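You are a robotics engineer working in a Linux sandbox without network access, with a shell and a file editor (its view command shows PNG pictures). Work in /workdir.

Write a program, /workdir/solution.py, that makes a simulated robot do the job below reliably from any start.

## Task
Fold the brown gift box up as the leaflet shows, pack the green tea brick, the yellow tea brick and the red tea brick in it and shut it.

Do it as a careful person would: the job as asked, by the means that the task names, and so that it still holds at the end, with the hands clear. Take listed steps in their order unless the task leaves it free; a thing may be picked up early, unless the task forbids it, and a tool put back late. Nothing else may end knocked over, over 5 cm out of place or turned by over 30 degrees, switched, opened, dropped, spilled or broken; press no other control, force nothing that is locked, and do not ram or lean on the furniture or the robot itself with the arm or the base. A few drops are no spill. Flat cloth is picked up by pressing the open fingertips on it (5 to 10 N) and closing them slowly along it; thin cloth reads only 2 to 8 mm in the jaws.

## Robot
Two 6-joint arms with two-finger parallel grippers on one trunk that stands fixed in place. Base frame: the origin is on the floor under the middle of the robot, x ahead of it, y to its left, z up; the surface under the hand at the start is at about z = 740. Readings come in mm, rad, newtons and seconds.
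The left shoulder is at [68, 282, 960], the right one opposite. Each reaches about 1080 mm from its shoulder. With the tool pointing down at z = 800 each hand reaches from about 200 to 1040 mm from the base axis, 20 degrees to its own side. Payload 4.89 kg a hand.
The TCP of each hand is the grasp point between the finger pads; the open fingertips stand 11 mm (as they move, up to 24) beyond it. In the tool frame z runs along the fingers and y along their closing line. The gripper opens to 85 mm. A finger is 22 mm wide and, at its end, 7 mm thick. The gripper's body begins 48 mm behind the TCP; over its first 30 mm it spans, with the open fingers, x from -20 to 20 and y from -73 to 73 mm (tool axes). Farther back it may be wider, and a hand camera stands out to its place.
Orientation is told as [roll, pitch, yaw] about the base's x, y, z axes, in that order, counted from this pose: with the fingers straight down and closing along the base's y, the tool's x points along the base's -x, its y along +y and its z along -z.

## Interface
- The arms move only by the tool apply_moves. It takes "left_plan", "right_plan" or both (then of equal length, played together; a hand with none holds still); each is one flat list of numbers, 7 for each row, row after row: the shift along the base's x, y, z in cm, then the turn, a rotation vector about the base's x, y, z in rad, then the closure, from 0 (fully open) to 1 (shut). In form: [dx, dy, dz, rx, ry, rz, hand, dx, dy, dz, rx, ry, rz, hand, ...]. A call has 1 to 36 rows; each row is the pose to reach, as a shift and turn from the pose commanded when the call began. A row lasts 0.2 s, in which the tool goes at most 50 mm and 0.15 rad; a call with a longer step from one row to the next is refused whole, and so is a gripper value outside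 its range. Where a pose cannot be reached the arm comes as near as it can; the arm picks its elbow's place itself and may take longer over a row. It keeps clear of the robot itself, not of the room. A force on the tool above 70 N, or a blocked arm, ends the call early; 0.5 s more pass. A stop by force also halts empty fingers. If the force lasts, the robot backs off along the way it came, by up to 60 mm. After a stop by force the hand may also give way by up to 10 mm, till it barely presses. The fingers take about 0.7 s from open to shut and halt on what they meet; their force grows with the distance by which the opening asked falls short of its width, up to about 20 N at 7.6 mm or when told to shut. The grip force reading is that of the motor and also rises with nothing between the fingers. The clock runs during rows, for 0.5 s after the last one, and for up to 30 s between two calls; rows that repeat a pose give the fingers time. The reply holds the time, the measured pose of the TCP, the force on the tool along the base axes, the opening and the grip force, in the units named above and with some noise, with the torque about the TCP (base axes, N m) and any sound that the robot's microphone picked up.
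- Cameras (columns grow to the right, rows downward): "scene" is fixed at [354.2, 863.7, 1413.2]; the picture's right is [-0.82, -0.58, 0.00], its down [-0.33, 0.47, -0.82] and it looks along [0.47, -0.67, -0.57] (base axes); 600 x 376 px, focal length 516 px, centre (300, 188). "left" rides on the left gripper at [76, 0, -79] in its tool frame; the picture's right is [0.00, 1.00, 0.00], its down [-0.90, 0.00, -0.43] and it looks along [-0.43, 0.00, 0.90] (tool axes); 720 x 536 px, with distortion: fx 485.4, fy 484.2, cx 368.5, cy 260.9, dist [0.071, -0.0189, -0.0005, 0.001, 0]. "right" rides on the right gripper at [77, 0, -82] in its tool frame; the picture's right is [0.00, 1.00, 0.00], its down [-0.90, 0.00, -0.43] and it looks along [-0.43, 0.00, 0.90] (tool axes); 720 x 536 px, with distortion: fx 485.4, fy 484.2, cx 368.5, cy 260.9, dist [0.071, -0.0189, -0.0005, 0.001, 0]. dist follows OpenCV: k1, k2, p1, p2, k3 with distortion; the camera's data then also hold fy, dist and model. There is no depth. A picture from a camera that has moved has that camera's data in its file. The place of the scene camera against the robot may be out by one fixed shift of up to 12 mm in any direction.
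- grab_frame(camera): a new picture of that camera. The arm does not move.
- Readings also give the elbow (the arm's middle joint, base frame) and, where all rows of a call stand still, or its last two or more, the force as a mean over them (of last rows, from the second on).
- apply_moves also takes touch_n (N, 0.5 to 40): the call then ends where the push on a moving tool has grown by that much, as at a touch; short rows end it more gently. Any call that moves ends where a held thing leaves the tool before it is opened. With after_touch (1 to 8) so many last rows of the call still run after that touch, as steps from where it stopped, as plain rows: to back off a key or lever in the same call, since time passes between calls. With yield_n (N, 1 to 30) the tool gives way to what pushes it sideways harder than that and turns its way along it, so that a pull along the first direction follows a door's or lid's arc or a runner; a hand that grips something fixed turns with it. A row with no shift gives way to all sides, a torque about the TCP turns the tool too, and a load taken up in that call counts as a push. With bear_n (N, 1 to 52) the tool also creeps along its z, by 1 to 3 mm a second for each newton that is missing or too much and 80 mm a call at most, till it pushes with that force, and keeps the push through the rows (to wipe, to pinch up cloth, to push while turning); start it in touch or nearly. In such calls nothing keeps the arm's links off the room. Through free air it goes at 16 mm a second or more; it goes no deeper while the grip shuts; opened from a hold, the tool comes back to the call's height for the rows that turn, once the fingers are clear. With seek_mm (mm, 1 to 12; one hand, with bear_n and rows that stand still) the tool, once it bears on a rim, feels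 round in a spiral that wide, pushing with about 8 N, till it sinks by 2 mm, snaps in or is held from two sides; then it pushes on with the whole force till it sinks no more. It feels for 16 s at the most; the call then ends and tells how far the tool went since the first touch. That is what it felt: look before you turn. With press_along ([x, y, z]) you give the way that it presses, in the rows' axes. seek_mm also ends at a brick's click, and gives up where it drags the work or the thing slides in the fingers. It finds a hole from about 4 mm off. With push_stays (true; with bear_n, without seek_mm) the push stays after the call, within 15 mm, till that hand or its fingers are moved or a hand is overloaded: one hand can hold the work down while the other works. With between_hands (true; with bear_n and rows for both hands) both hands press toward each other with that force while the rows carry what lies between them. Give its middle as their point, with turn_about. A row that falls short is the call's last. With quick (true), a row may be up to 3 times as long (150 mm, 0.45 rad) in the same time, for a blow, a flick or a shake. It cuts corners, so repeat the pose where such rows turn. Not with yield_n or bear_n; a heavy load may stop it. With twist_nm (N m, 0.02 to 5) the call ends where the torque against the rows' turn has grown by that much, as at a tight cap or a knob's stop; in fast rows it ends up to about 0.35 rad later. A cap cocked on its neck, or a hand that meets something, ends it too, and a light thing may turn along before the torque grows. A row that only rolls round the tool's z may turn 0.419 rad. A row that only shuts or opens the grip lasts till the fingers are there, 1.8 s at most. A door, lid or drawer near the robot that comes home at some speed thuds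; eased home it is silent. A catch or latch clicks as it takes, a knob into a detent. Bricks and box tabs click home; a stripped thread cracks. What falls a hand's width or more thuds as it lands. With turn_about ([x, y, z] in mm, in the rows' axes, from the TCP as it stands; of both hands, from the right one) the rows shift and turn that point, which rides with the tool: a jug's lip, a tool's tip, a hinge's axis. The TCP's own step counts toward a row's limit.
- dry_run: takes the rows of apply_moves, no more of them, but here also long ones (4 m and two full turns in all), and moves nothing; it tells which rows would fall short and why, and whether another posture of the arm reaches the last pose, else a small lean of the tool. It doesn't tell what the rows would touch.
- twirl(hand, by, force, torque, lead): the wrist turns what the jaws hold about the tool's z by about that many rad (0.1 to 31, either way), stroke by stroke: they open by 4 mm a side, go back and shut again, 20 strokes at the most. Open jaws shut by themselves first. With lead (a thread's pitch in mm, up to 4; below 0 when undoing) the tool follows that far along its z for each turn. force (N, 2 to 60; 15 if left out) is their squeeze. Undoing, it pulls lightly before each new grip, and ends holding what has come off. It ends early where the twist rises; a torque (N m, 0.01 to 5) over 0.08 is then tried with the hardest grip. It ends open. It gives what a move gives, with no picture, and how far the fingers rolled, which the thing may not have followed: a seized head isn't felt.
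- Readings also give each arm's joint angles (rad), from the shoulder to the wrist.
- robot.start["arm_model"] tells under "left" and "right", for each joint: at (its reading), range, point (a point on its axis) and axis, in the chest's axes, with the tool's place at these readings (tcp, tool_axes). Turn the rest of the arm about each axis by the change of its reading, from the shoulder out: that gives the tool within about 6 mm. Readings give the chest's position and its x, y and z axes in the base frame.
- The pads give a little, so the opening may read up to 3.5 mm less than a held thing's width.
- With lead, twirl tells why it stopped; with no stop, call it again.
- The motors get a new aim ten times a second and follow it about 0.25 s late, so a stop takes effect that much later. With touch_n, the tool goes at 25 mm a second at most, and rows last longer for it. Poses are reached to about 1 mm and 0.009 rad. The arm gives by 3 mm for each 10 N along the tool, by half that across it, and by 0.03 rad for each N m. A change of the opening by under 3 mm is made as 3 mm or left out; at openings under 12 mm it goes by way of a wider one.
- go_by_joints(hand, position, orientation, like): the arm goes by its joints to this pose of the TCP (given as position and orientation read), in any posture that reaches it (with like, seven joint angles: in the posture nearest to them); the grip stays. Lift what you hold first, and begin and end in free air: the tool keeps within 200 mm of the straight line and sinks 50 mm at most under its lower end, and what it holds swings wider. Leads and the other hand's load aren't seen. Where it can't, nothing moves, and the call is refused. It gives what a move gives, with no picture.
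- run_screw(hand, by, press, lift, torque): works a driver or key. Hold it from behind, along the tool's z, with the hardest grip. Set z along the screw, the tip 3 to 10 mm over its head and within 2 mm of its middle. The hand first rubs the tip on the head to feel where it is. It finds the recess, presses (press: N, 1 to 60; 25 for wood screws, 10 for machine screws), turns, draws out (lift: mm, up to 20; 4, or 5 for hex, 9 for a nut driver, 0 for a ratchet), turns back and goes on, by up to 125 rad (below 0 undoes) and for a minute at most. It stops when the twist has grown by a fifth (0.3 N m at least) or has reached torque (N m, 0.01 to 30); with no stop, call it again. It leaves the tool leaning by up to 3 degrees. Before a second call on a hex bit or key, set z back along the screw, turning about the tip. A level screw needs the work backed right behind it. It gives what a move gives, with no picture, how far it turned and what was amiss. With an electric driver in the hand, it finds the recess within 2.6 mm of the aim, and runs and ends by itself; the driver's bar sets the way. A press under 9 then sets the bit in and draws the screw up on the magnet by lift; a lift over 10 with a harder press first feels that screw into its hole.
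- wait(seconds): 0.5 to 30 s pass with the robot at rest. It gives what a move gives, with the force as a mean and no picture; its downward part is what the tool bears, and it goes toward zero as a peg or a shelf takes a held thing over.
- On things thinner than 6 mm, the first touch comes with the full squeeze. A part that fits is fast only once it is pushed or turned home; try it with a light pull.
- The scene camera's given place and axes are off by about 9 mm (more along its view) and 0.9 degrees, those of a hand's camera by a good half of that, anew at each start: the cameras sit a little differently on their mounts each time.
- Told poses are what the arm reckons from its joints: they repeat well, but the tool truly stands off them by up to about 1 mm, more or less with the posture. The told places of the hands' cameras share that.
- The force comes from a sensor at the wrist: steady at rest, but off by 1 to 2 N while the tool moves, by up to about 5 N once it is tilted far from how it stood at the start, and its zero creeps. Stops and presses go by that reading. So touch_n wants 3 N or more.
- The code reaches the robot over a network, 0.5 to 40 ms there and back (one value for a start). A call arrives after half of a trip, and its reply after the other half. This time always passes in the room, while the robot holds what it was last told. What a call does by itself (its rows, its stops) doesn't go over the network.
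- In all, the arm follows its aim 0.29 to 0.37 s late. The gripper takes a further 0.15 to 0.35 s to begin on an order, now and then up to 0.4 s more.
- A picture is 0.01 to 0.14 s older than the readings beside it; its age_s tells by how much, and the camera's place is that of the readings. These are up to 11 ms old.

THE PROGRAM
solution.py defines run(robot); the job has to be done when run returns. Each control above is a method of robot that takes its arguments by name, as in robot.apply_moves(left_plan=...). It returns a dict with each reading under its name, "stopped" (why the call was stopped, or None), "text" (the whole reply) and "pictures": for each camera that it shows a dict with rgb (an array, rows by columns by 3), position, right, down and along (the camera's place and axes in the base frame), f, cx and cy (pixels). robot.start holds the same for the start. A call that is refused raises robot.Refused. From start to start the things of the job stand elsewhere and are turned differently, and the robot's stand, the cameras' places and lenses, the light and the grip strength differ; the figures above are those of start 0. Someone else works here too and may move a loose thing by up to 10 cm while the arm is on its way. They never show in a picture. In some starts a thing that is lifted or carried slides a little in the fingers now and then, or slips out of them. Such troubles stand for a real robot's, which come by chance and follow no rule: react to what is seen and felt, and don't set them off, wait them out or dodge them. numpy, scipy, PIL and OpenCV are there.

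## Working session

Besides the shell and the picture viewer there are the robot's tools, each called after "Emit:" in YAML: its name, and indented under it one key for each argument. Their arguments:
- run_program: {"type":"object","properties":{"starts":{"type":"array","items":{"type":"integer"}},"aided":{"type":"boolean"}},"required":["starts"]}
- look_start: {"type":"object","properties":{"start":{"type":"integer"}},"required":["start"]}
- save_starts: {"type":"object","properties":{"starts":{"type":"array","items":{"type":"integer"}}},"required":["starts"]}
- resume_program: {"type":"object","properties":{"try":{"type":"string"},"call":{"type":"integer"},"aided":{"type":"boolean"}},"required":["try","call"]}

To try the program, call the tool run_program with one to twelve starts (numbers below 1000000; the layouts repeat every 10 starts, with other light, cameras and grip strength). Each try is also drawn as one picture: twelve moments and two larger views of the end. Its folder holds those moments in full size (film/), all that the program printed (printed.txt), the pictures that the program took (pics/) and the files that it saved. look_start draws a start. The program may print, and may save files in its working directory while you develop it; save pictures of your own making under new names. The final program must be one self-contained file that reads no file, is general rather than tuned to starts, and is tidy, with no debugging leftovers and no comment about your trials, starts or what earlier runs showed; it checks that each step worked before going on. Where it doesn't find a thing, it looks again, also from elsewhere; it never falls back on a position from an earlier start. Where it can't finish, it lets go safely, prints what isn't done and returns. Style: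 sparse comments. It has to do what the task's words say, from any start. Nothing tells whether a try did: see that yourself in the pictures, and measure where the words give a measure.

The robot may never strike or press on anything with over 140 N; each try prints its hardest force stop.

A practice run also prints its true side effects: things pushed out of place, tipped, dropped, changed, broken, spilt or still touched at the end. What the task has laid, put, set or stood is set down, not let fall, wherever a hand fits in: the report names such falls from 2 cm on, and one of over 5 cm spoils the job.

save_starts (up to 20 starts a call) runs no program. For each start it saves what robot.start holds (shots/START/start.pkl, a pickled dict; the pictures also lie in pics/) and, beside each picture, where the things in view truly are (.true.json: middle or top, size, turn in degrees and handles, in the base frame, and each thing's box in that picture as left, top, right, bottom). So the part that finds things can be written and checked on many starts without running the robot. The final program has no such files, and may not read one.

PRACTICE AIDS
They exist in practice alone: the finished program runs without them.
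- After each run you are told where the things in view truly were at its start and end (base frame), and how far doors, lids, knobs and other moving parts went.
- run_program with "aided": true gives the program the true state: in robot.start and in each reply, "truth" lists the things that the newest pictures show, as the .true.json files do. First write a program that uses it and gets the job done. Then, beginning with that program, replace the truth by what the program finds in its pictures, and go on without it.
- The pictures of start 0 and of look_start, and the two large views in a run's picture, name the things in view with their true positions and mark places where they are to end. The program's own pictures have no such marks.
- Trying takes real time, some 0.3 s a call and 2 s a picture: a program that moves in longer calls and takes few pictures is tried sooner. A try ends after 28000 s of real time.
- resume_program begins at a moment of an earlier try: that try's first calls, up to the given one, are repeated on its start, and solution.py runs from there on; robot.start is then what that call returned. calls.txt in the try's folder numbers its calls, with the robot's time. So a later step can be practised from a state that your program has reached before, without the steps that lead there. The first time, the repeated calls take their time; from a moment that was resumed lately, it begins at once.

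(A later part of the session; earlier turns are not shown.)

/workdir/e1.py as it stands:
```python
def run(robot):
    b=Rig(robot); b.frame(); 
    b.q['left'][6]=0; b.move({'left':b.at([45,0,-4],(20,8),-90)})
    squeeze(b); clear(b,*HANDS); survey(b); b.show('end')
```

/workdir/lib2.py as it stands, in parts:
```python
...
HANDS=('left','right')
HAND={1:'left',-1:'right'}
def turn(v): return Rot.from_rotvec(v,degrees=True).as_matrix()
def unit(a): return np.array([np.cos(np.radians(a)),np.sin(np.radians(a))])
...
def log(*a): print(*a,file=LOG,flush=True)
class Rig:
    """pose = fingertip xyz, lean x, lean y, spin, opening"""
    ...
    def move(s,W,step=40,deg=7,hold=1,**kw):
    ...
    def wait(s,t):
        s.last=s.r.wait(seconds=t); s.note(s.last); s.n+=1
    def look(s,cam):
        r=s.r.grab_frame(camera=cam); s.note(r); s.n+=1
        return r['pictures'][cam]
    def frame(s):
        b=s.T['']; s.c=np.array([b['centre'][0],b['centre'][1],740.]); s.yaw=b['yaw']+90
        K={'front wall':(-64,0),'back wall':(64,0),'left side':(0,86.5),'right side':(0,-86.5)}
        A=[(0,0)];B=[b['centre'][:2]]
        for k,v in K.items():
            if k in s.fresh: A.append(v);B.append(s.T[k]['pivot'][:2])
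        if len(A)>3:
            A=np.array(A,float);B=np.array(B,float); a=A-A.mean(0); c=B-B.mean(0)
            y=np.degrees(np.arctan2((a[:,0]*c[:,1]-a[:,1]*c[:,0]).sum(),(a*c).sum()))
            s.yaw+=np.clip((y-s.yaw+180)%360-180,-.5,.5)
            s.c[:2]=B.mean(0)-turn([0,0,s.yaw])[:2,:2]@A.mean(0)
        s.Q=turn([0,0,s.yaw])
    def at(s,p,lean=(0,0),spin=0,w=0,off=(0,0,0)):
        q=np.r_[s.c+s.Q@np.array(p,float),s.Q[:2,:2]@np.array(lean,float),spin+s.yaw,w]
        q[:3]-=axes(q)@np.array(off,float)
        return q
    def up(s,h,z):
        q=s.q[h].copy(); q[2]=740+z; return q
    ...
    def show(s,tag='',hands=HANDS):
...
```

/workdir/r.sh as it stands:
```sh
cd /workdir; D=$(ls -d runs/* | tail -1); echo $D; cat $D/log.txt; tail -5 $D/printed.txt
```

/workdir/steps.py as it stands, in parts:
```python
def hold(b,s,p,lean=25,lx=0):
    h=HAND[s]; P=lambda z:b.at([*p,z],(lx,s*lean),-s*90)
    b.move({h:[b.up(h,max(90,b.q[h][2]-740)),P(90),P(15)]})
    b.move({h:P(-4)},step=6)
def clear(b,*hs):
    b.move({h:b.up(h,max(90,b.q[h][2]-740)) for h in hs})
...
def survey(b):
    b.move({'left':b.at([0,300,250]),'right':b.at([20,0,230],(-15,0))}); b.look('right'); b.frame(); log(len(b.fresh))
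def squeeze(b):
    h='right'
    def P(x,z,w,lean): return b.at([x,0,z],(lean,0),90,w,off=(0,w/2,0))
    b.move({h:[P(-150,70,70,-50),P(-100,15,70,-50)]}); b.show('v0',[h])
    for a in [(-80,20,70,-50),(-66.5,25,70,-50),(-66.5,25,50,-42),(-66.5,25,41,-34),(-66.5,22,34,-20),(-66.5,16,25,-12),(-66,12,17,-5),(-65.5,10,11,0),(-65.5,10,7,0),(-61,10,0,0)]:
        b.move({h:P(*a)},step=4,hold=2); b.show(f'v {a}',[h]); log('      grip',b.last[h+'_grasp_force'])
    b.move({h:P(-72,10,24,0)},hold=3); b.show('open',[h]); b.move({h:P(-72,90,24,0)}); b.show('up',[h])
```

Emit:
resume_program:
  try: "020_start5"
  call: 65
  aided: true

```text
start 5: the program ran to its end; ended at 301 s after 17 calls; force stops 0; side effects: none; picture: runs/021_start5/film.png
truly, at the start (base frame, mm): brown gift box middle [783.0, 4.0, 741.0], turned -89.0 degrees; tea brick middle [670.0, -258.0, 749.0], turned 114.0 degrees; brown gift box inside top [785.0, 4.0, 743.0], turned -89.0 degrees; tea brick middle [838.0, -243.0, 749.0], turned 85.0 degrees; tea brick middle [839.0, 238.0, 749.0], turned -21.0 degrees; brown gift box left front ear middle [692.0, 111.0, 741.0], turned to -0.0 degrees (shut 90.0, open 0.0); brown gift box left side middle [781.0, 113.0, 741.0], turned to 0.0 degrees (shut 90.0, open 0.0); brown gift box right front ear middle [696.0, -107.0, 741.0], turned to -0.0 degrees (shut 90.0, open 0.0); brown gift box right side middle [785.0, -105.0, 741.0], turned to 0.0 degrees (shut 90.0, open 0.0); brown gift box inner wall middle [645.0, 1.0, 741.0], turned to 0.0 degrees (shut 90.0, open 0.0); brown gift box wall top middle [670.0, 2.0, 741.0], turned to -0.0 degrees (shut 90.0, open 0.0); brown gift box front wall middle [696.0, 2.0,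 741.0], turned to -0.0 degrees (shut 90.0, open 0.0); brown gift box left back ear middle [867.0, 114.0, 741.0], turned to 0.0 degrees (shut 90.0, open 0.0); brown gift box right back ear middle [871.0, -103.0, 741.0], turned to 0.0 degrees (shut 90.0, open 0.0)
truly, at the end (base frame, mm): brown gift box middle [610.0, 0.0, 741.0], turned -90.0 degrees; tea brick middle [670.0, -258.0, 749.0], turned 114.0 degrees; brown gift box inside top [612.0, 0.0, 743.0], turned -90.0 degrees; tea brick middle [838.0, -243.0, 749.0], turned 85.0 degrees; tea brick middle [839.0, 238.0, 749.0], turned -21.0 degrees; brown gift box inner wall middle [540.0, 0.0, 796.0], turned to 35.7 degrees (shut 90.0, open 0.0); brown gift box wall top middle [521.0, 0.0, 781.0], turned to 57.7 degrees (shut 90.0, open 0.0); brown gift box right back ear middle [672.0, -62.0, 765.0], turned to 88.0 degrees (shut 90.0, open 0.0); brown gift box left back ear middle [672.0, 62.0, 765.0], turned to 87.9 degrees (shut 90.0, open 0.0); brown gift box right side middle [610.0, -88.0, 764.0], turned to 87.0 degrees (shut 90.0, open 0.0); brown gift box left side middle [611.0, 88.0, 764.0], turned to 86.8 degrees (shut 90.0, open 0.0); brown gift box right front ear middle [547.0, -59.0, 765.0], turned to 85.1 degrees (shut 90.0, open 0.0); brown gift box left front ear middle [547.0, 60.0, 766.0], turned to 85.0 degrees (shut 90.0, open 0.0); brown gift box front wall middle [533.0, 0.0, 760.0], turned to 53.1 degrees (shut 90.0, open 0.0); brown gift box back wall middle [697.0, 0.0, 742.0], turned to 0.0 degrees (shut 90.0, open 0.0); brown gift box lid middle [779.0, 0.0, 742.0], turned to -0.0 degrees (shut 90.0, open 0.0)
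truly, parts that move: brown gift box left front ear turns from 90 (shut) to 0 (open) degrees: -0 at the start, -0 to 107.2 on the way, 85 at the end; brown gift box left side turns from 90 (shut) to 0 (open) degrees: 0 at the start, 0 to 90.1 on the way, 86.8 at the end; brown gift box right front ear turns from 90 (shut) to 0 (open) degrees: -0 at the start, -0 to 107.1 on the way, 85.1 at the end; brown gift box right side turns from 90 (shut) to 0 (open) degrees: 0 at the start, 0 to 90.1 on the way, 87 at the end; brown gift box inner wall turns from 90 (shut) to 0 (open) degrees: 0 at the start, 0 to 64.9 on the way, 35.7 at the end; brown gift box wall top turns from 90 (shut) to 0 (open) degrees: -0 at the start, -0 to 98.1 on the way, 57.7 at the end; brown gift box front wall turns from 90 (shut) to 0 (open) degrees: -0 at the start, -0.1 to 93.1 on the way, 53.1 at the end; brown gift box left back ear turns from 90 (shut) to 0 (open) degrees: 0 at the start, 0 to 87.9 on the way, 87.9 at the end
```

```bash
sh /workdir/r.sh
```

```text
runs/021_start5
[2] v0 r:[-77   0  42] F[1.8 0.7 2.8] w70.5  box [0 0 1] 0  FW=54 IW=29 LBE=88 LFE=85 LS=87 RBE=88 RFE=85 RS=87 WT=61
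[3] v (-80, 20, 70, -50) r:[-57   0  47] F[1.7 1.2 1.5] w70.5  box [1 0 1] 0  FW=53 IW=28 LBE=88 LFE=85 LS=86 RBE=88 RFE=85 RS=87 WT=58
      grip 0.1
[4] v (-66.5, 25, 70, -50) r:[-44   0  51] F[-0.8  0.5  0.5] w70.7  box [1 0 1] 0  FW=82 IW=28 LBE=88 LFE=88 LS=85 RBE=88 RFE=88 RS=86 WT=58
      grip 1.7
[5] v (-66.5, 25, 50, -42) r:[-48   0  41] F[0.7 1.7 2. ] w50.5  box [1 0 1] 0  FW=82 IW=28 LBE=88 LFE=88 LS=86 RBE=88 RFE=88 RS=86 WT=58
      grip 1.1
[6] v (-66.5, 25, 41, -34) r:[-49   0  36] F[-0.2  1.6  2.1] w41.6  box [1 0 1] 0  FW=84 IW=31 LBE=88 LFE=89 LS=86 RBE=88 RFE=89 RS=86 WT=68
      grip 0.9
[7] v (-66.5, 22, 34, -20) r:[-50   0  28] F[1.7 1.7 2.9] w34.3  box [1 0 1] 0  FW=86 IW=37 LBE=88 LFE=89 LS=89 RBE=88 RFE=89 RS=89 WT=86
      grip 1.0
[8] v (-66.5, 16, 25, -12) r:[-53   0  19] F[2.5 0.1 4.5] w25.1  box [1 0 1] 0  FW=88 IW=51 LBE=88 LFE=90 LS=90 RBE=88 RFE=90 RS=90 WT=97
      grip 1.5
[9] v (-66, 12, 17, -5) r:[-54   0  17] F[4.5 1.4 8.4] w20.5  box [1 0 1] 0  FW=89 IW=61 LBE=88 LFE=90 LS=90 RBE=88 RFE=90 RS=90 WT=97
      grip 17.4
[10] v (-65.5, 10, 11, 0) r:[-55   0  18] F[ 7.9 -0.3 14.4] w20.5  box [1 0 1] 0  FW=89 IW=62 LBE=88 LFE=90 LS=90 RBE=88 RFE=90 RS=90 WT=96
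      grip 40.1
[11] v (-65.5, 10, 7, 0) r:[-55   0  17] F[11.6  1.3 14.2] w20.0  box [1 0 1] 0  FW=89 IW=64 LBE=88 LFE=90 LS=90 RBE=88 RFE=90 RS=90 WT=95
      grip 40.0
[12] v (-61, 10, 0, 0) r:[-55   0  17] F[ 9.7 -1.7 14.3] w20.0  box [1 0 1] 0  FW=89 IW=65 LBE=88 LFE=90 LS=90 RBE=88 RFE=90 RS=90 WT=94
      grip 38.6
[13] open r:[-56   0  13] F[6.9 0.5 6.6] w24.3  box [0 0 1] 0  FW=89 IW=65 LBE=88 LFE=90 LS=90 RBE=88 RFE=90 RS=90 WT=94
[14] up r:[-60   0  90] F[0.3 0.  0. ] w23.5  box [0 0 1] 0  FW=53 IW=36 LBE=88 LFE=85 LS=87 RBE=88 RFE=85 RS=87 WT=58
13
[17] end l:[ -2 300 242] F[-0.8 -0.9 -0.4] r:[ 22   0 229] F[0.4 0.6 0.5]  box [0 0 1] 0  FW=53 IW=36 LBE=88 LFE=85 LS=87 RBE=88 RFE=85 RS=87 WT=58
```

```bash
cd /workdir && python3 - <<'EOF'
s=open('steps.py').read()
s=s[:s.index('def squeeze')]
s+='''def squeeze(b):
    h='right'
    def P(x,z,w,lean): return b.at([x,0,z],(lean,0),90,w,off=(0,w/2,0))
    b.move({h:[P(-150,70,70,-50),P(-100,15,70,-50)]})
    b.move({h:[P(*a) for a in [(-80,20,70,-50),(-65,25,70,-50),(-65,25,50,-42),(-65,24,42,-32),(-65.5,17,36,-18),(-65.5,10,32,-6),(-65.5,6,28,0)]]},step=5); b.show('v',[h])
    def C(x,z,w,lean): return b.at([x,0,z],(lean,0),90,w)
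    for a in [(-54,6,22,0),(-55,6,15,0),(-57,7,8,-3),(-59,8,0,-6),(-61,9,0,-10),(-61,9,0,-15),(-61,8,0,0),(-61,4,0,5)]:
        b.move({h:C(*a)},step=4,hold=2); b.show(f'v {a}',[h]); log('      grip',b.last[h+'_grasp_force'])
    b.move({h:C(-61,8,24,0)},hold=3); b.show('open',[h]); b.move({h:C(-61,90,24,0)}); b.show('up',[h])
'''
open('steps.py','w').write(s)
EOF
cat lib2.py steps.py e1.py > solution.py
```

```text
(no output)
```

Emit:
resume_program:
  try: "020_start5"
  call: 65
  aided: true

```text
start 5: the program ran to its end; ended at 302 s after 16 calls; force stops 0; side effects: none; picture: runs/022_start5/film.png
truly, at the start (base frame, mm): brown gift box middle [783.0, 4.0, 741.0], turned -89.0 degrees; tea brick middle [670.0, -258.0, 749.0], turned 114.0 degrees; brown gift box inside top [785.0, 4.0, 743.0], turned -89.0 degrees; tea brick middle [838.0, -243.0, 749.0], turned 85.0 degrees; tea brick middle [839.0, 238.0, 749.0], turned -21.0 degrees; brown gift box left front ear middle [692.0, 111.0, 741.0], turned to -0.0 degrees (shut 90.0, open 0.0); brown gift box left side middle [781.0, 113.0, 741.0], turned to 0.0 degrees (shut 90.0, open 0.0); brown gift box right front ear middle [696.0, -107.0, 741.0], turned to -0.0 degrees (shut 90.0, open 0.0); brown gift box right side middle [785.0, -105.0, 741.0], turned to 0.0 degrees (shut 90.0, open 0.0); brown gift box inner wall middle [645.0, 1.0, 741.0], turned to 0.0 degrees (shut 90.0, open 0.0); brown gift box wall top middle [670.0, 2.0, 741.0], turned to -0.0 degrees (shut 90.0, open 0.0); brown gift box front wall middle [696.0, 2.0, 741.0], turned to -0.0 degrees (shut 90.0, open 0.0); brown gift box left back ear middle [867.0, 114.0, 741.0], turned to 0.0 degrees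 (shut 90.0, open 0.0); brown gift box right back ear middle [871.0, -103.0, 741.0], turned to 0.0 degrees (shut 90.0, open 0.0)
truly, at the end (base frame, mm): brown gift box middle [612.0, 0.0, 742.0], turned -90.0 degrees; tea brick middle [670.0, -258.0, 749.0], turned 114.0 degrees; brown gift box inside top [614.0, 0.0, 743.0], turned -90.0 degrees; tea brick middle [838.0, -243.0, 749.0], turned 85.0 degrees; tea brick middle [839.0, 238.0, 749.0], turned -21.0 degrees; brown gift box wall top middle [551.0, 0.0, 787.0], turned to 78.0 degrees (shut 90.0, open 0.0); brown gift box inner wall middle [555.0, 0.0, 766.0], turned to 100.9 degrees (shut 90.0, open 0.0); brown gift box front wall middle [548.0, 0.0, 764.0], turned to 89.5 degrees (shut 90.0, open 0.0); brown gift box left back ear middle [674.0, 61.0, 764.0], turned to 87.8 degrees (shut 90.0, open 0.0); brown gift box right back ear middle [673.0, -62.0, 764.0], turned to 88.0 degrees (shut 90.0, open 0.0); brown gift box left side middle [612.0, 86.0, 764.0], turned to 89.4 degrees (shut 90.0, open 0.0); brown gift box right side middle [612.0, -87.0, 764.0], turned to 89.4 degrees (shut 90.0, open 0.0); brown gift box back wall middle [699.0, -1.0, 742.0], turned to 0.0 degrees (shut 90.0, open 0.0); brown gift box lid middle [780.0, -1.0, 742.0], turned to -0.0 degrees (shut 90.0, open 0.0); brown gift box left lid wing middle [783.0, 98.0, 742.0], turned to 0.0 degrees (shut 90.0, open 0.0); brown gift box right lid wing middle [783.0, -100.0, 742.0], turned to 0.0 degrees (shut 90.0, open 0.0)
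truly, parts that move: brown gift box left front ear turns from 90 (shut) to 0 (open) degrees: -0 at the start, -0 to -0 on the way, -0 at the end; brown gift box left side turns from 90 (shut) to 0 (open) degrees: 0 at the start, 0 to 90 on the way, 89.4 at the end; brown gift box right front ear turns from 90 (shut) to 0 (open) degrees: -0 at the start, -0 to -0 on the way, -0 at the end; brown gift box right side turns from 90 (shut) to 0 (open) degrees: 0 at the start, 0 to 90 on the way, 89.4 at the end; brown gift box inner wall turns from 90 (shut) to 0 (open) degrees: 0 at the start, 0 to 108.9 on the way, 100.9 at the end; brown gift box wall top turns from 90 (shut) to 0 (open) degrees: -0 at the start, -0 to 96.6 on the way, 78 at the end; brown gift box front wall turns from 90 (shut) to 0 (open) degrees: -0 at the start, -0 to 90.6 on the way, 89.5 at the end; brown gift box left back ear turns from 90 (shut) to 0 (open) degrees: 0 at the start, 0 to 87.9 on the way, 87.8 at the end
```

```bash
sh /workdir/r.sh
```

```text
runs/022_start5
   STOP stopped in row 23 (right hand): the held thing left the tool; the commanded pose is now the measured one
[3] v r:[-51   0   7] F[0.7 0.2 2.3] w28.9  box [1 0 1] 0  FW=88 IW=57 LBE=88 LS=90 RBE=88 RS=90 WT=97
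[4] v (-54, 6, 22, 0) r:[-54   0   6] F[0.1 1.9 1.5] w22.7  box [1 0 1] 0  FW=88 IW=74 LBE=88 LS=90 RBE=88 RS=90 WT=88
      grip 3.3
[5] v (-55, 6, 15, 0) r:[-55   0   6] F[-0.8  0.3  2.5] w17.6  box [2 0 1] 0  FW=89 IW=92 LBE=88 LS=90 RBE=88 RS=90 WT=76
      grip 12.8
[6] v (-57, 7, 8, -3) r:[-58   0   7] F[-1.9  0.8  0.5] w9.7  box [2 0 2] 0 1 FW=90 IW=109 LBE=88 LS=90 RBE=88 RS=90 WT=71
      grip 19.5
[7] v (-59, 8, 0, -6) r:[-59   0   6] F[ 4.2  2.  -3.9] w9.7  box [ 2 -1  3] 0 3 FW=90 IW=108 LBE=88 LS=90 RBE=88 RS=90 WT=73
      grip 41.2
[8] v (-61, 9, 0, -10) r:[-60  -1   6] F[10.9  3.5 -8.1] w11.1  box [ 1 -1  4] 0 4 FW=90 IW=108 LBE=88 LS=90 RBE=88 RS=90 WT=70
      grip 41.2
[9] v (-61, 9, 0, -15) r:[-59   0   6] F[12.8  1.7 -6.7] w14.3  box [ 0 -1  4] -1 4 FW=89 IW=108 LBE=88 LS=89 RBE=88 RS=90 WT=66
      grip 41.0
[10] v (-61, 8, 0, 0) r:[-61   0   7] F[ 2.8  0.4 -1.1] w9.2  box [ 0 -1  2] 0  FW=90 IW=105 LBE=88 LS=89 RBE=88 RS=90 WT=76
      grip 39.1
[11] v (-61, 4, 0, 5) r:[-60   0   8] F[-5.5 -1.3  9.8] w10.0  box [1 0 2] 0 1 BW=1 FW=91 IW=103 LBE=88 LS=90 RBE=88 RS=90 WT=78
      grip 40.8
[12] open r:[-61   0   8] F[-0.2  0.3 -0.3] w24.3  box [1 0 1] 0  FW=90 IW=101 LBE=88 LS=89 RBE=88 RS=89 WT=78
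[13] up r:[-61   0  90] F[ 0.1  0.6 -0.1] w24.3  box [1 0 1] 0  FW=90 IW=101 LBE=88 LS=89 RBE=88 RS=89 WT=78
13
[16] end l:[  0 300 258] F[-0.5 -0.9  0. ] r:[ 19   0 230] F[0.8 0.4 1.2]  box [0 0 2] 0  FW=90 IW=101 LBE=88 LS=89 RBE=88 RS=89 WT=78
```

```bash
cd /workdir && cat > e1.py <<'EOF'
def run(robot):
    b=Rig(robot); b.frame(); log(b.last['text']); log(list(b.last))
    hold(b,1,(45,0),8,20)
    h='right'
    P=lambda z:b.at([-57,0,z],(0,0),90)
    b.move({h:[b.at([-57,0,120],(0,0),90),P(55)]})
    for z in (48,45,42,39,36,55):
        b.move({h:P(z)},step=3); b.show(f'press {z}',[h]); log([v for k,v in b.last.items() if 'sound' in k])
    clear(b,*HANDS)
    b.move({'left':b.at([0,300,250]),'right':b.at([20,-30,60],(45,0),90)}); b.look('right')
    b.move({'right':b.at([10,0,90],(20,0),0)}); b.look('right'); b.show('end')
EOF
cat lib2.py steps.py e1.py > solution.py; tail -3 runs/022_start5/calls.txt
```

```text
79 298.1 s apply_moves
80 302.1 s apply_moves
81 302.1 s grab_frame
```

Emit:
resume_program:
  try: "022_start5"
  call: 81
  aided: true

```text
start 5: the program ran to its end; ended at 329 s after 14 calls; force stops 0; side effects: none; picture: runs/023_start5/film.png
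truly, at the start (base frame, mm): brown gift box middle [783.0, 4.0, 741.0], turned -89.0 degrees; tea brick middle [670.0, -258.0, 749.0], turned 114.0 degrees; brown gift box inside top [785.0, 4.0, 743.0], turned -89.0 degrees; tea brick middle [838.0, -243.0, 749.0], turned 85.0 degrees; tea brick middle [839.0, 238.0, 749.0], turned -21.0 degrees; brown gift box left front ear middle [692.0, 111.0, 741.0], turned to -0.0 degrees (shut 90.0, open 0.0); brown gift box left side middle [781.0, 113.0, 741.0], turned to 0.0 degrees (shut 90.0, open 0.0); brown gift box right front ear middle [696.0, -107.0, 741.0], turned to -0.0 degrees (shut 90.0, open 0.0); brown gift box right side middle [785.0, -105.0, 741.0], turned to 0.0 degrees (shut 90.0, open 0.0); brown gift box inner wall middle [645.0, 1.0, 741.0], turned to 0.0 degrees (shut 90.0, open 0.0); brown gift box wall top middle [670.0, 2.0, 741.0], turned to -0.0 degrees (shut 90.0, open 0.0); brown gift box front wall middle [696.0, 2.0, 741.0], turned to -0.0 degrees (shut 90.0, open 0.0); brown gift box left back ear middle [867.0, 114.0, 741.0], turned to 0.0 degrees (shut 90.0, open 0.0); brown gift box right back ear middle [871.0, -103.0, 741.0], turned to 0.0 degrees (shut 90.0, open 0.0)
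truly, at the end (base frame, mm): brown gift box middle [616.0, 0.0, 742.0], turned -91.0 degrees; tea brick middle [670.0, -258.0, 749.0], turned 114.0 degrees; brown gift box inside top [617.0, 0.0, 743.0], turned -91.0 degrees; tea brick middle [838.0, -243.0, 749.0], turned 85.0 degrees; brown gift box wall top middle [555.0, 0.0, 786.0], turned to 91.5 degrees (shut 90.0, open 0.0); brown gift box inner wall middle [558.0, 0.0, 764.0], turned to 87.6 degrees (shut 90.0, open 0.0); brown gift box left back ear middle [678.0, 60.0, 765.0], turned to 87.8 degrees (shut 90.0, open 0.0); brown gift box right back ear middle [677.0, -62.0, 765.0], turned to 88.0 degrees (shut 90.0, open 0.0); brown gift box front wall middle [551.0, 0.0, 764.0], turned to 89.3 degrees (shut 90.0, open 0.0); brown gift box left side middle [617.0, 86.0, 764.0], turned to 89.4 degrees (shut 90.0, open 0.0); brown gift box right side middle [615.0, -87.0, 764.0], turned to 89.4 degrees (shut 90.0, open 0.0); brown gift box back wall middle [703.0, -1.0, 742.0], turned to -0.2 degrees (shut 90.0, open 0.0); brown gift box lid middle [784.0, -2.0, 742.0], turned to -0.2 degrees (shut 90.0, open 0.0); brown gift box right lid wing middle [786.0, -101.0, 742.0], turned to 0.0 degrees (shut 90.0, open 0.0); brown gift box lid flap middle [861.0, -3.0, 742.0], turned to 0.0 degrees (shut 90.0, open 0.0)
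truly, parts that move: brown gift box left front ear turns from 90 (shut) to 0 (open) degrees: -0 at the start, -0 to -0 on the way, -0 at the end; brown gift box left side turns from 90 (shut) to 0 (open) degrees: 0 at the start, 0 to 90 on the way, 89.4 at the end; brown gift box right front ear turns from 90 (shut) to 0 (open) degrees: -0 at the start, -0 to 89.6 on the way, 89.6 at the end; brown gift box right side turns from 90 (shut) to 0 (open) degrees: 0 at the start, 0 to 90 on the way, 89.4 at the end; brown gift box inner wall turns from 90 (shut) to 0 (open) degrees: 0 at the start, 0 to 108.9 on the way, 87.6 at the end; brown gift box wall top turns from 90 (shut) to 0 (open) degrees: -0 at the start, -0 to 96.6 on the way, 91.5 at the end; brown gift box front wall turns from 90 (shut) to 0 (open) degrees: -0 at the start, -0 to 90.7 on the way, 89.3 at the end; brown gift box left back ear turns from 90 (shut) to 0 (open) degrees: 0 at the start, 0 to 87.9 on the way, 87.8 at the end
```

```bash
sh /workdir/r.sh; ls /workdir/runs/023_start5/pics
```

```text
runs/023_start5
taken
['stopped', 'text', 't', 'left_position', 'left_orientation', 'left_force', 'left_ft_torque', 'left_grip_width', 'left_grasp_force', 'left_joint angles', 'left_elbow', 'right_position', 'right_orientation', 'right_force', 'right_ft_torque', 'right_grip_width', 'right_grasp_force', 'right_joint angles', 'right_elbow', 'chest position', 'chest axes', 'taken', 'truth', 'pictures', 'arm_model']
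   TEXT ['left hand out of reach, approached as far as the arm can: row 18 (row 18: the arm would meet the other arm; short by 20.0 mm and 0.0 rad)']
   TEXT ['left hand out of reach, approached as far as the arm can: row 1 (row 1: the arm would meet the other arm; short by 5.0 mm and 0.0 rad)']
   TEXT ['heard: click, click']
[4] press 48 r:[-57   0  49] F[-0.8 -0.   2.6]  box [0 0 2] 0  FW=90 IW=98 LBE=88 LS=89 RBE=88 RS=89 WT=80
[]
[5] press 45 r:[-57   0  48] F[-2.8 -0.7  8.1]  box [0 0 3] 0 2 FW=91 IW=98 LBE=88 LS=89 RBE=88 RS=89 WT=81
[]
[6] press 42 r:[-57   0  47] F[-4.7  0.1 12.1]  box [0 0 3] 0 3 FW=91 IW=98 LBE=88 LS=89 RBE=88 RS=89 WT=82
[]
[7] press 39 r:[-58   0  46] F[-7.1 -0.8 16.4]  box [0 0 4] 0 4 FW=91 IW=89 LBE=88 LS=89 RBE=88 RS=89 WT=90
[]
[8] press 36 r:[-59   0  43] F[-8.1 -0.7 17.4]  box [ 4  0 10] 0 12 BW=-1 FW=91 IW=88 LBE=88 LS=89 RBE=88 RS=89 WT=91
[]
[9] press 55 r:[-56   0  55] F[-0.   0.4 -0.5]  box [4 0 2] -1  FW=89 IW=88 LBE=88 LS=89 RBE=88 RS=89 WT=92
[]
[14] end l:[  0 300 327] F[-0.4 -0.3  0.2] r:[10  0 90] F[-1.2  0.7 -1.1]  box [4 0 2] -1  FW=89 IW=88 LBE=88 LS=89 RBE=88 RFE=90? RS=89 WT=92
113_right.json
113_right.png
126_right.json
126_right.png
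128_right.json
128_right.png
```

```bash
cd /workdir && python3 - <<'EOF'
s=open('lib2.py').read()
s=s.replace("        s.Q=turn([0,0,s.yaw])\n    def at","        s.full=s.yaw; s.yaw=(s.yaw+90)%180-90; s.Q=turn([0,0,s.yaw])\n    def at")
s=s.replace("            s.c[:2]=B.mean(0)-turn([0,0,s.yaw])[:2,:2]@A.mean(0)\n","            s.c[:2]=B.mean(0)-turn([0,0,s.yaw])[:2,:2]@A.mean(0)\n        if (b.get('tilt') or 0)>5: s.c[:2]=np.array(s.T['back wall']['pivot'][:2])-64*unit(s.yaw)\n")
open('lib2.py','w').write(s)
EOF
cat >> steps.py <<'EOF'
def turn_round(b,edge=580):
    h='right'
    C=lambda z,w:b.at([-61,0,z],(0,0),90,w)
    b.move({'left':b.at([0,380,250]),h:[C(110,26),C(14,26)]}); b.move({h:C(14,0)},hold=2); b.show('grip',[h])
    b.move({h:C(70,0)},step=15)
    q=b.q[h].copy(); q[:2]=edge+170+61,0; q[5]=-90
    b.move({h:q},step=20,deg=8); b.show('turned',[h])
    q=q.copy(); q[2]=754; b.move({h:q},step=10); b.show('down',[h])
    q=q.copy(); q[6]=26; b.move({h:q},hold=2); b.move({h:b.up(h,70)}); b.frame()
    P=lambda z:b.at([57,0,z],(0,0),-90)
    b.move({h:[P(70),P(55)]}); b.move({h:P(38)},step=4); b.show('pressed',[h]); b.move({h:P(90)})
def back_up(b):
    h='right'
    P=lambda x,z:b.at([x,-10,z],(-35,0),0,off=(-11,0,0))
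    def arc(a,r=145):
        u=unit(a); return P(-64-r*u[0]-1.4*u[1],1.4+r*u[1]-1.4*u[0])
    b.move({h:[b.at([0,-100,110]),P(-290,110),P(-290,-60),P(-205,-60)]})
    hold(b,1,(-25,0),8,20)
    prev=-20
    for a in (30,70,85,92,97):
        b.move({h:[arc(x) for x in np.arange(prev,a+.1,2.5)]}); b.show(f'back {a}',[h]); prev=a
    b.wait(10)
    b.move({h:[arc(x) for x in np.linspace(97,30,12)]+[P(-290,80),P(-290,200)]}); b.show('back',[h])
EOF
cat > e1.py <<'EOF'
def run(robot):
    b=Rig(robot); b.frame()
    turn_round(b); survey(b); b.show('B')
    back_up(b); clear(b,*HANDS); b.show('end')
EOF
cat lib2.py steps.py e1.py > solution.py
```

```text
(no output)
```

Emit:
resume_program:
  try: "022_start5"
  call: 81
  aided: true

```text
start 5: the program ran to its end; ended at 371 s after 23 calls; force stops 0; side effects: none; picture: runs/024_start5/film.png
truly, at the start (base frame, mm): brown gift box middle [783.0, 4.0, 741.0], turned -89.0 degrees; tea brick middle [670.0, -258.0, 749.0], turned 114.0 degrees; brown gift box inside top [785.0, 4.0, 743.0], turned -89.0 degrees; tea brick middle [838.0, -243.0, 749.0], turned 85.0 degrees; tea brick middle [839.0, 238.0, 749.0], turned -21.0 degrees; brown gift box left front ear middle [692.0, 111.0, 741.0], turned to -0.0 degrees (shut 90.0, open 0.0); brown gift box left side middle [781.0, 113.0, 741.0], turned to 0.0 degrees (shut 90.0, open 0.0); brown gift box right front ear middle [696.0, -107.0, 741.0], turned to -0.0 degrees (shut 90.0, open 0.0); brown gift box right side middle [785.0, -105.0, 741.0], turned to 0.0 degrees (shut 90.0, open 0.0); brown gift box inner wall middle [645.0, 1.0, 741.0], turned to 0.0 degrees (shut 90.0, open 0.0); brown gift box wall top middle [670.0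, 2.0, 741.0], turned to -0.0 degrees (shut 90.0, open 0.0); brown gift box front wall middle [696.0, 2.0, 741.0], turned to -0.0 degrees (shut 90.0, open 0.0); brown gift box left back ear middle [867.0, 114.0, 741.0], turned to 0.0 degrees (shut 90.0, open 0.0); brown gift box right back ear middle [871.0, -103.0, 741.0], turned to 0.0 degrees (shut 90.0, open 0.0)
truly, at the end (base frame, mm): brown gift box middle [778.0, 0.0, 741.0], turned 91.0 degrees; tea brick middle [670.0, -258.0, 749.0], turned 114.0 degrees; brown gift box inside top [776.0, 0.0, 743.0], turned 91.0 degrees; tea brick middle [838.0, -243.0, 749.0], turned 85.0 degrees; tea brick middle [839.0, 238.0, 749.0], turned -21.0 degrees; brown gift box back wall middle [695.0, -1.0, 754.0], turned to 33.1 degrees (shut 90.0, open 0.0); brown gift box right back ear middle [715.0, 61.0, 764.0], turned to 88.1 degrees (shut 90.0, open 0.0); brown gift box left back ear middle [717.0, -62.0, 764.0], turned to 87.9 degrees (shut 90.0, open 0.0); brown gift box lid middle [632.0, -1.0, 805.0], turned to 8.4 degrees (shut 90.0, open 0.0); brown gift box wall top middle [839.0, 1.0, 787.0], turned to 86.2 degrees (shut 90.0, open 0.0); brown gift box right side middle [777.0, 87.0, 764.0], turned to 89.4 degrees (shut 90.0, open 0.0); brown gift box inner wall middle [835.0, 1.0, 765.0], turned to 92.9 degrees (shut 90.0, open 0.0); brown gift box left side middle [778.0, -87.0, 764.0], turned to 89.3 degrees (shut 90.0, open 0.0); brown gift box front wall middle [842.0, 1.0, 764.0], turned to 89.4 degrees (shut 90.0, open 0.0); brown gift box right front ear middle [838.0, 59.0, 764.0], turned to 89.6 degrees (shut 90.0, open 0.0); brown gift box right lid wing middle [629.0, 97.0, 807.0], turned to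 0.0 degrees (shut 90.0, open 0.0)
truly, parts that move: brown gift box left front ear turns from 90 (shut) to 0 (open) degrees: -0 at the start, -0 to 89.6 on the way, 89.6 at the end; brown gift box left side turns from 90 (shut) to 0 (open) degrees: 0 at the start, 0 to 89.4 on the way, 89.3 at the end; brown gift box right front ear turns from 90 (shut) to 0 (open) degrees: -0 at the start, -0 to 89.6 on the way, 89.6 at the end; brown gift box right side turns from 90 (shut) to 0 (open) degrees: 0 at the start, 0 to 89.4 on the way, 89.4 at the end; brown gift box inner wall turns from 90 (shut) to 0 (open) degrees: 0 at the start, 0 to 101.7 on the way, 92.9 at the end; brown gift box wall top turns from 90 (shut) to 0 (open) degrees: -0 at the start, -0 to 86.2 on the way, 86.2 at the end; brown gift box front wall turns from 90 (shut) to 0 (open) degrees: -0 at the start, -0 to 89.7 on the way, 89.4 at the end; brown gift box left back ear turns from 90 (shut) to 0 (open) degrees: 0 at the start, 0 to 88.1 on the way, 87.9 at the end
```

```bash
sh /workdir/r.sh
```

```text
runs/024_start5
[2] grip r:[-61   0  15] F[ 0.2  0.  -0.1] w9.2  box [0 0 2] 0  FW=90 IW=102 LBE=88 LFE=90 LS=89 RBE=88 RS=89 WT=79
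[4] turned r:[199   1  70] F[-0.2  0.4 -0.1] w9.2  box [138   0  57] 180  BW=-1 FW=90 IW=102 LBE=88 LFE=90 LS=89 RBE=88 RS=89 WT=79
[5] down r:[199   1  14] F[-0.4  0.4  0.4] w9.2  box [138   0   2] 180  FW=90 IW=102 LBE=88 LFE=90 LS=89 RBE=88 RS=89 WT=79
   TEXT ['heard: click, click']
[9] pressed r:[58  0 48] F[-2.7 -0.7 18.1]  box [0 0 2] 180 1 FW=89 IW=93 LBE=88 LFE=90 LS=89 RBE=88 RS=89 WT=86
13
[12] B l:[ -1 300 250] F[-0.9  0.3  0.4] r:[ 20   0 230] F[0.9 1.  0.3]  box [0 0 2] 180  FW=89 IW=93 LBE=88 LFE=90 LS=89 RBE=88 RFE=90 RS=89 WT=86
[16] back 30 r:[-199  -10   67] F[1.2 1.3 1.1]  box [27  0  1] 180  BW=20 FW=89 IW=93 LBE=88 LFE=90? LS=89 LID=13 LF=2 RBE=88 RFE=90 RS=89 WT=86
[17] back 70 r:[-124  -10  131] F[0.5 0.9 0.9]  box [27  0  1] 180  BW=52 FW=89 IW=93 LBE=88 LFE=90? LS=89 LID=13 LF=1 RBE=88 RFE=90 RS=89 WT=86
[18] back 85 r:[-87 -10 140] F[0.2 1.1 1.7]  box [27  0  1] 180  BW=66 FW=89 IW=93 LBE=88 LFE=90? LS=89 LID=12 LF=1 RBE=88 RFE=90? RS=89 WT=86
[19] back 92 r:[-75 -10 141] F[0.  0.5 1.9]  box [27  0  1] 180  BW=72 FW=89 IW=93 LBE=88 LFE=90? LS=89 LID=11 LF=1 RBE=88 RFE=90? RS=89 WT=86
[20] back 97 r:[-59 -10 140] F[-7.   0.3  2.4]  box [27  0  1] 180  BW=71 FW=89 IW=93 LBE=88 LFE=90? LS=89 LID=20 LF=1 RBE=88 RFE=90? RS=89 WT=86
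[22] back r:[-300  -10  194] F[1.4 1.5 1.2]  box [27  1  1] 181  BW=33 FW=89 IW=93 LBE=88 LFE=90 LS=89 LID=8 LF=1? RBE=88 RFE=90 RS=89 WT=86
[23] end l:[-24   0  90] F[-0.8 -0.4 -0.1] r:[-299  -10  194] F[1.7 1.1 1.6]  box [27  1  1] 181  BW=33 FW=89 IW=93 LBE=88 LFE=90? LS=89 LID=8 LF=1? RBE=88 RFE=90 RS=89 WT=86
```

```bash
cd /workdir && python3 - <<'EOF'
s=open('steps.py').read()
s=s[:s.index('def back_up')]
s+='''def back_up(b):
    h='right'
    P=lambda x,z:b.at([x,-10,z],(-35,0),0,off=(-11,0,0))
    def arc(a,r=186):
        u=unit(a); return P(-64-r*u[0]-1.4*u[1],1.4+r*u[1]-1.4*u[0])
    b.move({h:[b.at([0,-100,110]),P(-290,110),P(-290,-35)]})
    hold(b,1,(-15,15),15,15)
    b.move({h:[P(-250,-35)]+[arc(x) for x in np.arange(-10,80,5)]}); b.show(f'back',[h])
    for a in (90,95,100): b.move({h:arc(a)},step=10); b.show(f'back {a}',[h])
    b.move({h:[arc(x) for x in np.linspace(100,35,12)]+[P(-290,130),P(-290,210)]}); b.show('back',[h])
    def D(a,r=68):
        u=unit(a); return b.at([-64-r*u[0]+1.4*u[1],-10,1.4+r*u[1]+1.4*u[0]],(0,-25),90)
    b.move({h:[D(65)+np.r_[0,0,170,0,0,0,0],D(65)]+[D(a) for a in np.linspace(65,0,14)]}); b.show('laid',[h])
    q=D(0); q[2]=736; b.move({h:q},step=6); b.wait(20); b.show('laid')
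    b.move({'left':b.up('left',90)},step=8); b.show('tray free')
def fold_wing(b,s,top=172):
    h=HAND[s]
    P=lambda y,z:b.at([-190,s*y,z],(0,s*35),-s*90,off=(-11,0,0))
    def arc(a,r=27):
        u=unit(a); return P(82.6+r*u[0]+1.4*u[1],1.4+r*u[1]-1.4*u[0])
    b.move({h:[b.up(h,150),P(140,150),P(140,20),P(140,-16),P(112,-16)]+[arc(a) for a in np.linspace(-30,top,26)]})
    b.wait(15); b.show('held',[h])
    b.move({h:[arc(a) for a in np.linspace(top,60,12)]+[P(110,50),P(110,90)]}); b.show('wing',[h])
def fold_flap(b,s,top=172):
    h=HAND[s]
    P=lambda x,z:b.at([x,s*10,z],(-35,0),0,off=(-11,0,0))
    def arc(a,r=27):
        u=unit(a); return P(-228-r*u[0]-1.4*u[1],1.4+r*u[1]-1.4*u[0])
    b.move({h:[b.up(h,90),P(-290,90),P(-290,-16),P(-257,-16)]+[arc(a) for a in np.linspace(-30,top,26)]})
    b.wait(15); b.show('held',[h])
    b.move({h:[arc(a) for a in np.linspace(top,60,12)]+[P(-260,50),P(-260,90)]}); b.show('flap',[h])
'''
open('steps.py','w').write(s)
EOF
cat > e1.py <<'EOF'
def run(robot):
    b=Rig(robot); b.frame()
    back_up(b)
    fold_wing(b,1)
    hold(b,1,(-135,25)); clear(b,'right'); b.show('swapped')
    fold_wing(b,-1); fold_flap(b,-1); b.show('end')
EOF
cat lib2.py steps.py e1.py > solution.py; sed -n '92,95p' runs/024_start5/calls.txt
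```

```text
92 329.4 s apply_moves
93 329.4 s grab_frame
94 334.2 s apply_moves
95 338.9 s apply_moves
```

Emit:
resume_program:
  try: "024_start5"
  call: 93
  aided: true

```text
start 5: the program ran to its end; ended at 481 s after 28 calls; force stops 0; side effects: gift box lid is still touched; picture: runs/025_start5/film.png
truly, at the start (base frame, mm): brown gift box middle [783.0, 4.0, 741.0], turned -89.0 degrees; tea brick middle [670.0, -258.0, 749.0], turned 114.0 degrees; brown gift box inside top [785.0, 4.0, 743.0], turned -89.0 degrees; tea brick middle [838.0, -243.0, 749.0], turned 85.0 degrees; tea brick middle [839.0, 238.0, 749.0], turned -21.0 degrees; brown gift box left front ear middle [692.0, 111.0, 741.0], turned to -0.0 degrees (shut 90.0, open 0.0); brown gift box left side middle [781.0, 113.0, 741.0], turned to 0.0 degrees (shut 90.0, open 0.0); brown gift box right front ear middle [696.0, -107.0, 741.0], turned to -0.0 degrees (shut 90.0, open 0.0); brown gift box right side middle [785.0, -105.0, 741.0], turned to 0.0 degrees (shut 90.0, open 0.0); brown gift box inner wall middle [645.0, 1.0, 741.0], turned to 0.0 degrees (shut 90.0, open 0.0); brown gift box wall top middle [670.0, 2.0, 741.0], turned to -0.0 degrees (shut 90.0, open 0.0); brown gift box front wall middle [696.0, 2.0, 741.0], turned to -0.0 degrees (shut 90.0, open 0.0); brown gift box left back ear middle [867.0, 114.0, 741.0], turned to 0.0 degrees (shut 90.0, open 0.0); brown gift box right back ear middle [871.0, -103.0, 741.0], turned to 0.0 degrees (shut 90.0, open 0.0)
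truly, at the end (base frame, mm): brown gift box middle [753.0, -1.0, 746.0], turned 90.0 degrees; tea brick middle [670.0, -258.0, 749.0], turned 114.0 degrees; brown gift box inside top [751.0, -1.0, 747.0], turned 90.0 degrees; tea brick middle [838.0, -243.0, 749.0], turned 85.0 degrees; tea brick middle [839.0, 238.0, 749.0], turned -21.0 degrees; brown gift box lid middle [585.0, -2.0, 741.0], turned to 0.0 degrees (shut 90.0, open 0.0); brown gift box right lid wing middle [582.0, 77.0, 758.0], turned to 103.5 degrees (shut 90.0, open 0.0); brown gift box back wall middle [667.0, -1.0, 741.0], turned to 3.5 degrees (shut 90.0, open 0.0); brown gift box right back ear middle [690.0, 60.0, 764.0], turned to 88.0 degrees (shut 90.0, open 0.0); brown gift box lid flap middle [530.0, -2.0, 759.0], turned to 103.5 degrees (shut 90.0, open 0.0); brown gift box left lid wing middle [583.0, -80.0, 758.0], turned to 103.5 degrees (shut 90.0, open 0.0); brown gift box left back ear middle [691.0, -62.0, 764.0], turned to 87.9 degrees (shut 90.0, open 0.0); brown gift box right side middle [751.0, 86.0, 768.0], turned to 89.4 degrees (shut 90.0, open 0.0); brown gift box left side middle [752.0, -87.0, 768.0], turned to 89.3 degrees (shut 90.0, open 0.0); brown gift box inner wall middle [809.0, 0.0, 772.0], turned to 92.9 degrees (shut 90.0, open 0.0); brown gift box wall top middle [811.0, 0.0, 795.0], turned to 86.2 degrees (shut 90.0, open 0.0)
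truly, parts that move: brown gift box left front ear turns from 90 (shut) to 0 (open) degrees: -0 at the start, -0 to 89.6 on the way, 89.6 at the end; brown gift box left side turns from 90 (shut) to 0 (open) degrees: 0 at the start, 0 to 89.4 on the way, 89.3 at the end; brown gift box right front ear turns from 90 (shut) to 0 (open) degrees: -0 at the start, -0 to 89.6 on the way, 89.6 at the end; brown gift box right side turns from 90 (shut) to 0 (open) degrees: 0 at the start, 0 to 89.4 on the way, 89.4 at the end; brown gift box inner wall turns from 90 (shut) to 0 (open) degrees: 0 at the start, 0 to 101.7 on the way, 92.9 at the end; brown gift box wall top turns from 90 (shut) to 0 (open) degrees: -0 at the start, -0 to 86.2 on the way, 86.2 at the end; brown gift box front wall turns from 90 (shut) to 0 (open) degrees: -0 at the start, -0 to 89.7 on the way, 89.4 at the end; brown gift box left back ear turns from 90 (shut) to 0 (open) degrees: 0 at the start, 0 to 89.6 on the way, 87.9 at the end
```

```bash
sh /workdir/r.sh
```

```text
runs/025_start5
[4] back r:[-123  -10  174] F[0.  0.6 1.8]  box [0 0 1] 180  BW=66 FW=89 IW=93 LBE=88 LFE=90 LS=89? LID=12 LF=2 RBE=88 RFE=90 RS=89 WT=86
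[5] back 90 r:[-74 -11 181] F[0.6 0.3 1.4]  box [0 0 1] 180  BW=81 FW=89 IW=93 LBE=89 LFE=90 LS=89? LID=11 LF=2 RBE=89 RFE=90 RS=89 WT=86
[6] back 95 r:[-58 -10 181] F[0.9 0.8 1.4]  box [0 0 1] 180  BW=87 FW=89 IW=93 LBE=89 LFE=90 LS=89? LID=11 LF=2 RBE=89 RFE=90 RS=89 WT=86
[7] back 100 r:[-42 -10 178] F[-1.5  1.1  0.9]  box [0 0 1] 180  BW=90 FW=89 IW=93 LBE=90 LFE=90 LS=89? LID=12 LF=6 RBE=90 RFE=90 RS=89 WT=86
[8] back r:[-299  -10  204] F[1.6 1.  1.4]  box [0 0 1] 180  BW=40 FW=89 IW=93 LBE=88 LFE=90 LS=89 LID=1 LF=6? RBE=88 RFE=90 RS=89 WT=86
[10] laid r:[-131  -10    7] F[-3.  -0.7 10.5]  box [1 0 1] 180  FW=89 IW=93 LBE=88 LFE=90 LS=89? LF=6? RBE=88 RFE=90 RS=89 WT=86
[12] laid l:[-14  14   5] F[-1.6 -1.2 19.1] r:[-131  -10    7] F[-5.7 -1.4 23.3]  box [1 0 1] 180  FW=89 IW=93 LBE=88 LFE=90 LS=89? LF=6? RBE=88 RFE=90 RS=89 WT=86
[13] tray free l:[-16  15  91] F[ 0.  -0.8 -0.5] r:[-131  -10    7] F[-6.9 -1.4 24.3]  box [1 0 5] 180 4 BW=4 FW=89 IW=93 LBE=88 LFE=90? LS=89? LF=1 RBE=88 RFE=90 RS=89 WT=86
[16] held l:[-190   66    9] F[-4.   4.9 21.6]  box [1 0 5] 180 4 BW=4 FW=89? IW=93 LBE=88 LFE=90? LS=89 LF=1 RBE=88 RFE=90? RLW=172 RS=89 WT=86
[17] wing l:[-190  119   84] F[ 0.5 -1.2  0.7]  box [1 0 5] 180 4 BW=4 FW=89? IW=93 LBE=88 LFE=90? LS=89 LF=1 RBE=88 RFE=90? RLW=104 RS=89 WT=86
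[20] swapped l:[-136   25    7] F[-8.5  2.  27.3] r:[-132  -11   90] F[-0.5 -0.3 -0.3]  box [1 0 5] 180 4 BW=4 FW=89? IW=93 LBE=88 LFE=90? LS=89 LF=1 RBE=88 RFE=90 RLW=104 RS=89 WT=86?
[23] held r:[-189  -68    9] F[ -7.3 -10.1  21.9]  box [1 0 5] 180 4 BW=4 FW=89? IW=93 LBE=88 LFE=90? LLW=172 LS=89 LF=1 RBE=88 RFE=90 RLW=104 RS=89 WT=86?
[24] wing r:[-190 -119   83] F[-0.2  0.   0.2]  box [1 0 5] 180 4 BW=4 FW=89? IW=93 LBE=88 LFE=90? LLW=104 LS=89 LF=1 RBE=88 RFE=90 RLW=104 RS=89 WT=86?
[27] held r:[-210  -10    9] F[-4.5 -1.4 21. ]  box [2 0 5] 180 4 BW=4 FW=89? IW=93 LBE=88 LFE=90? LLW=104 LS=89 LF=172 RBE=88 RFE=90 RLW=104 RS=89 WT=86?
[28] flap r:[-269  -10   84] F[1.5 1.1 1.4]  box [2 0 6] 180 4 BW=4 FW=89? IW=93 LBE=88 LFE=90? LLW=104 LS=89 LF=104 RBE=88 RFE=90 RLW=104 RS=89 WT=86?
[28] end l:[-134   25    7] F[-4.6  0.3 27.1] r:[-269  -10   84] F[1.5 1.1 1.4]  box [2 0 6] 180 4 BW=4 FW=89? IW=93 LBE=88 LFE=90? LLW=104 LS=89 LF=104 RBE=88 RFE=90 RLW=104 RS=89 WT=86?
```

```bash
cd /workdir && cat >> steps.py <<'EOF'
def lid_pose(b,bw,ld,lean,r=100,y=-15):
    u=unit(180-bw); H=np.array([-64,1.4])+45*u; u=unit(180-bw-ld); n=np.array([-u[1],u[0]])
    p=H+r*u+1.4*n
    return b.at([p[0],y,p[1]],(lean,0),0,off=(-11,0,0))
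def reopen(b):
    h='right'
    b.move({h:[b.at([-260,-15,60],(-35,0)),b.at([-260,-15,-25],(-35,0))]})
    clear(b,'left'); hold(b,1,(-15,15),15,15)
    b.move({h:[lid_pose(b,-10,0,-35)]+[lid_pose(b,a,min(12,a),-35) for a in np.arange(0,89,4)]}); b.show('up',[h]); b.wait(10)
    b.move({h:[lid_pose(b,a,0,-35) for a in np.arange(88,35,-8)]}); b.show('rest',[h])
def close(b):
    h='right'
    A=lambda z:b.at([65,40,z],(35,10),-90)
    b.move({'left':[b.up('left',120),A(120),A(60)]}); b.move({'left':A(41)},step=5); b.show('anchor',['left'])
    b.move({h:[lid_pose(b,a,min(12,max(0,a-50)/3),-35) for a in np.arange(40,89,4)]}); b.show('up')
    prev=12
    for a in (30,40,50,60,70,75,80):
        b.move({h:[lid_pose(b,90,x,np.interp(x,[30,90],[-35,5])) for x in np.arange(prev,a+.1,2)]}); b.show(f'lid {a}'); prev=a
    b.move({'left':[A(60),b.at([120,100,150],(35,10),-90)]})
    for a in (84,88,90,93,96):
        b.move({h:lid_pose(b,90,a,np.interp(a,[30,90],[-35,5]))},step=4); b.show(f'lid {a}',[h])
    b.move({h:b.up(h,60)},step=3); b.show('released',[h]); clear(b,h); b.wait(10); b.show('later',[h])
EOF
cat > e1.py <<'EOF'
def run(robot):
    b=Rig(robot); b.frame()
    reopen(b); close(b); b.show('end')
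EOF
cat lib2.py steps.py e1.py > solution.py; tail -1 runs/025_start5/calls.txt
```

```text
121 480.5 s apply_moves
```

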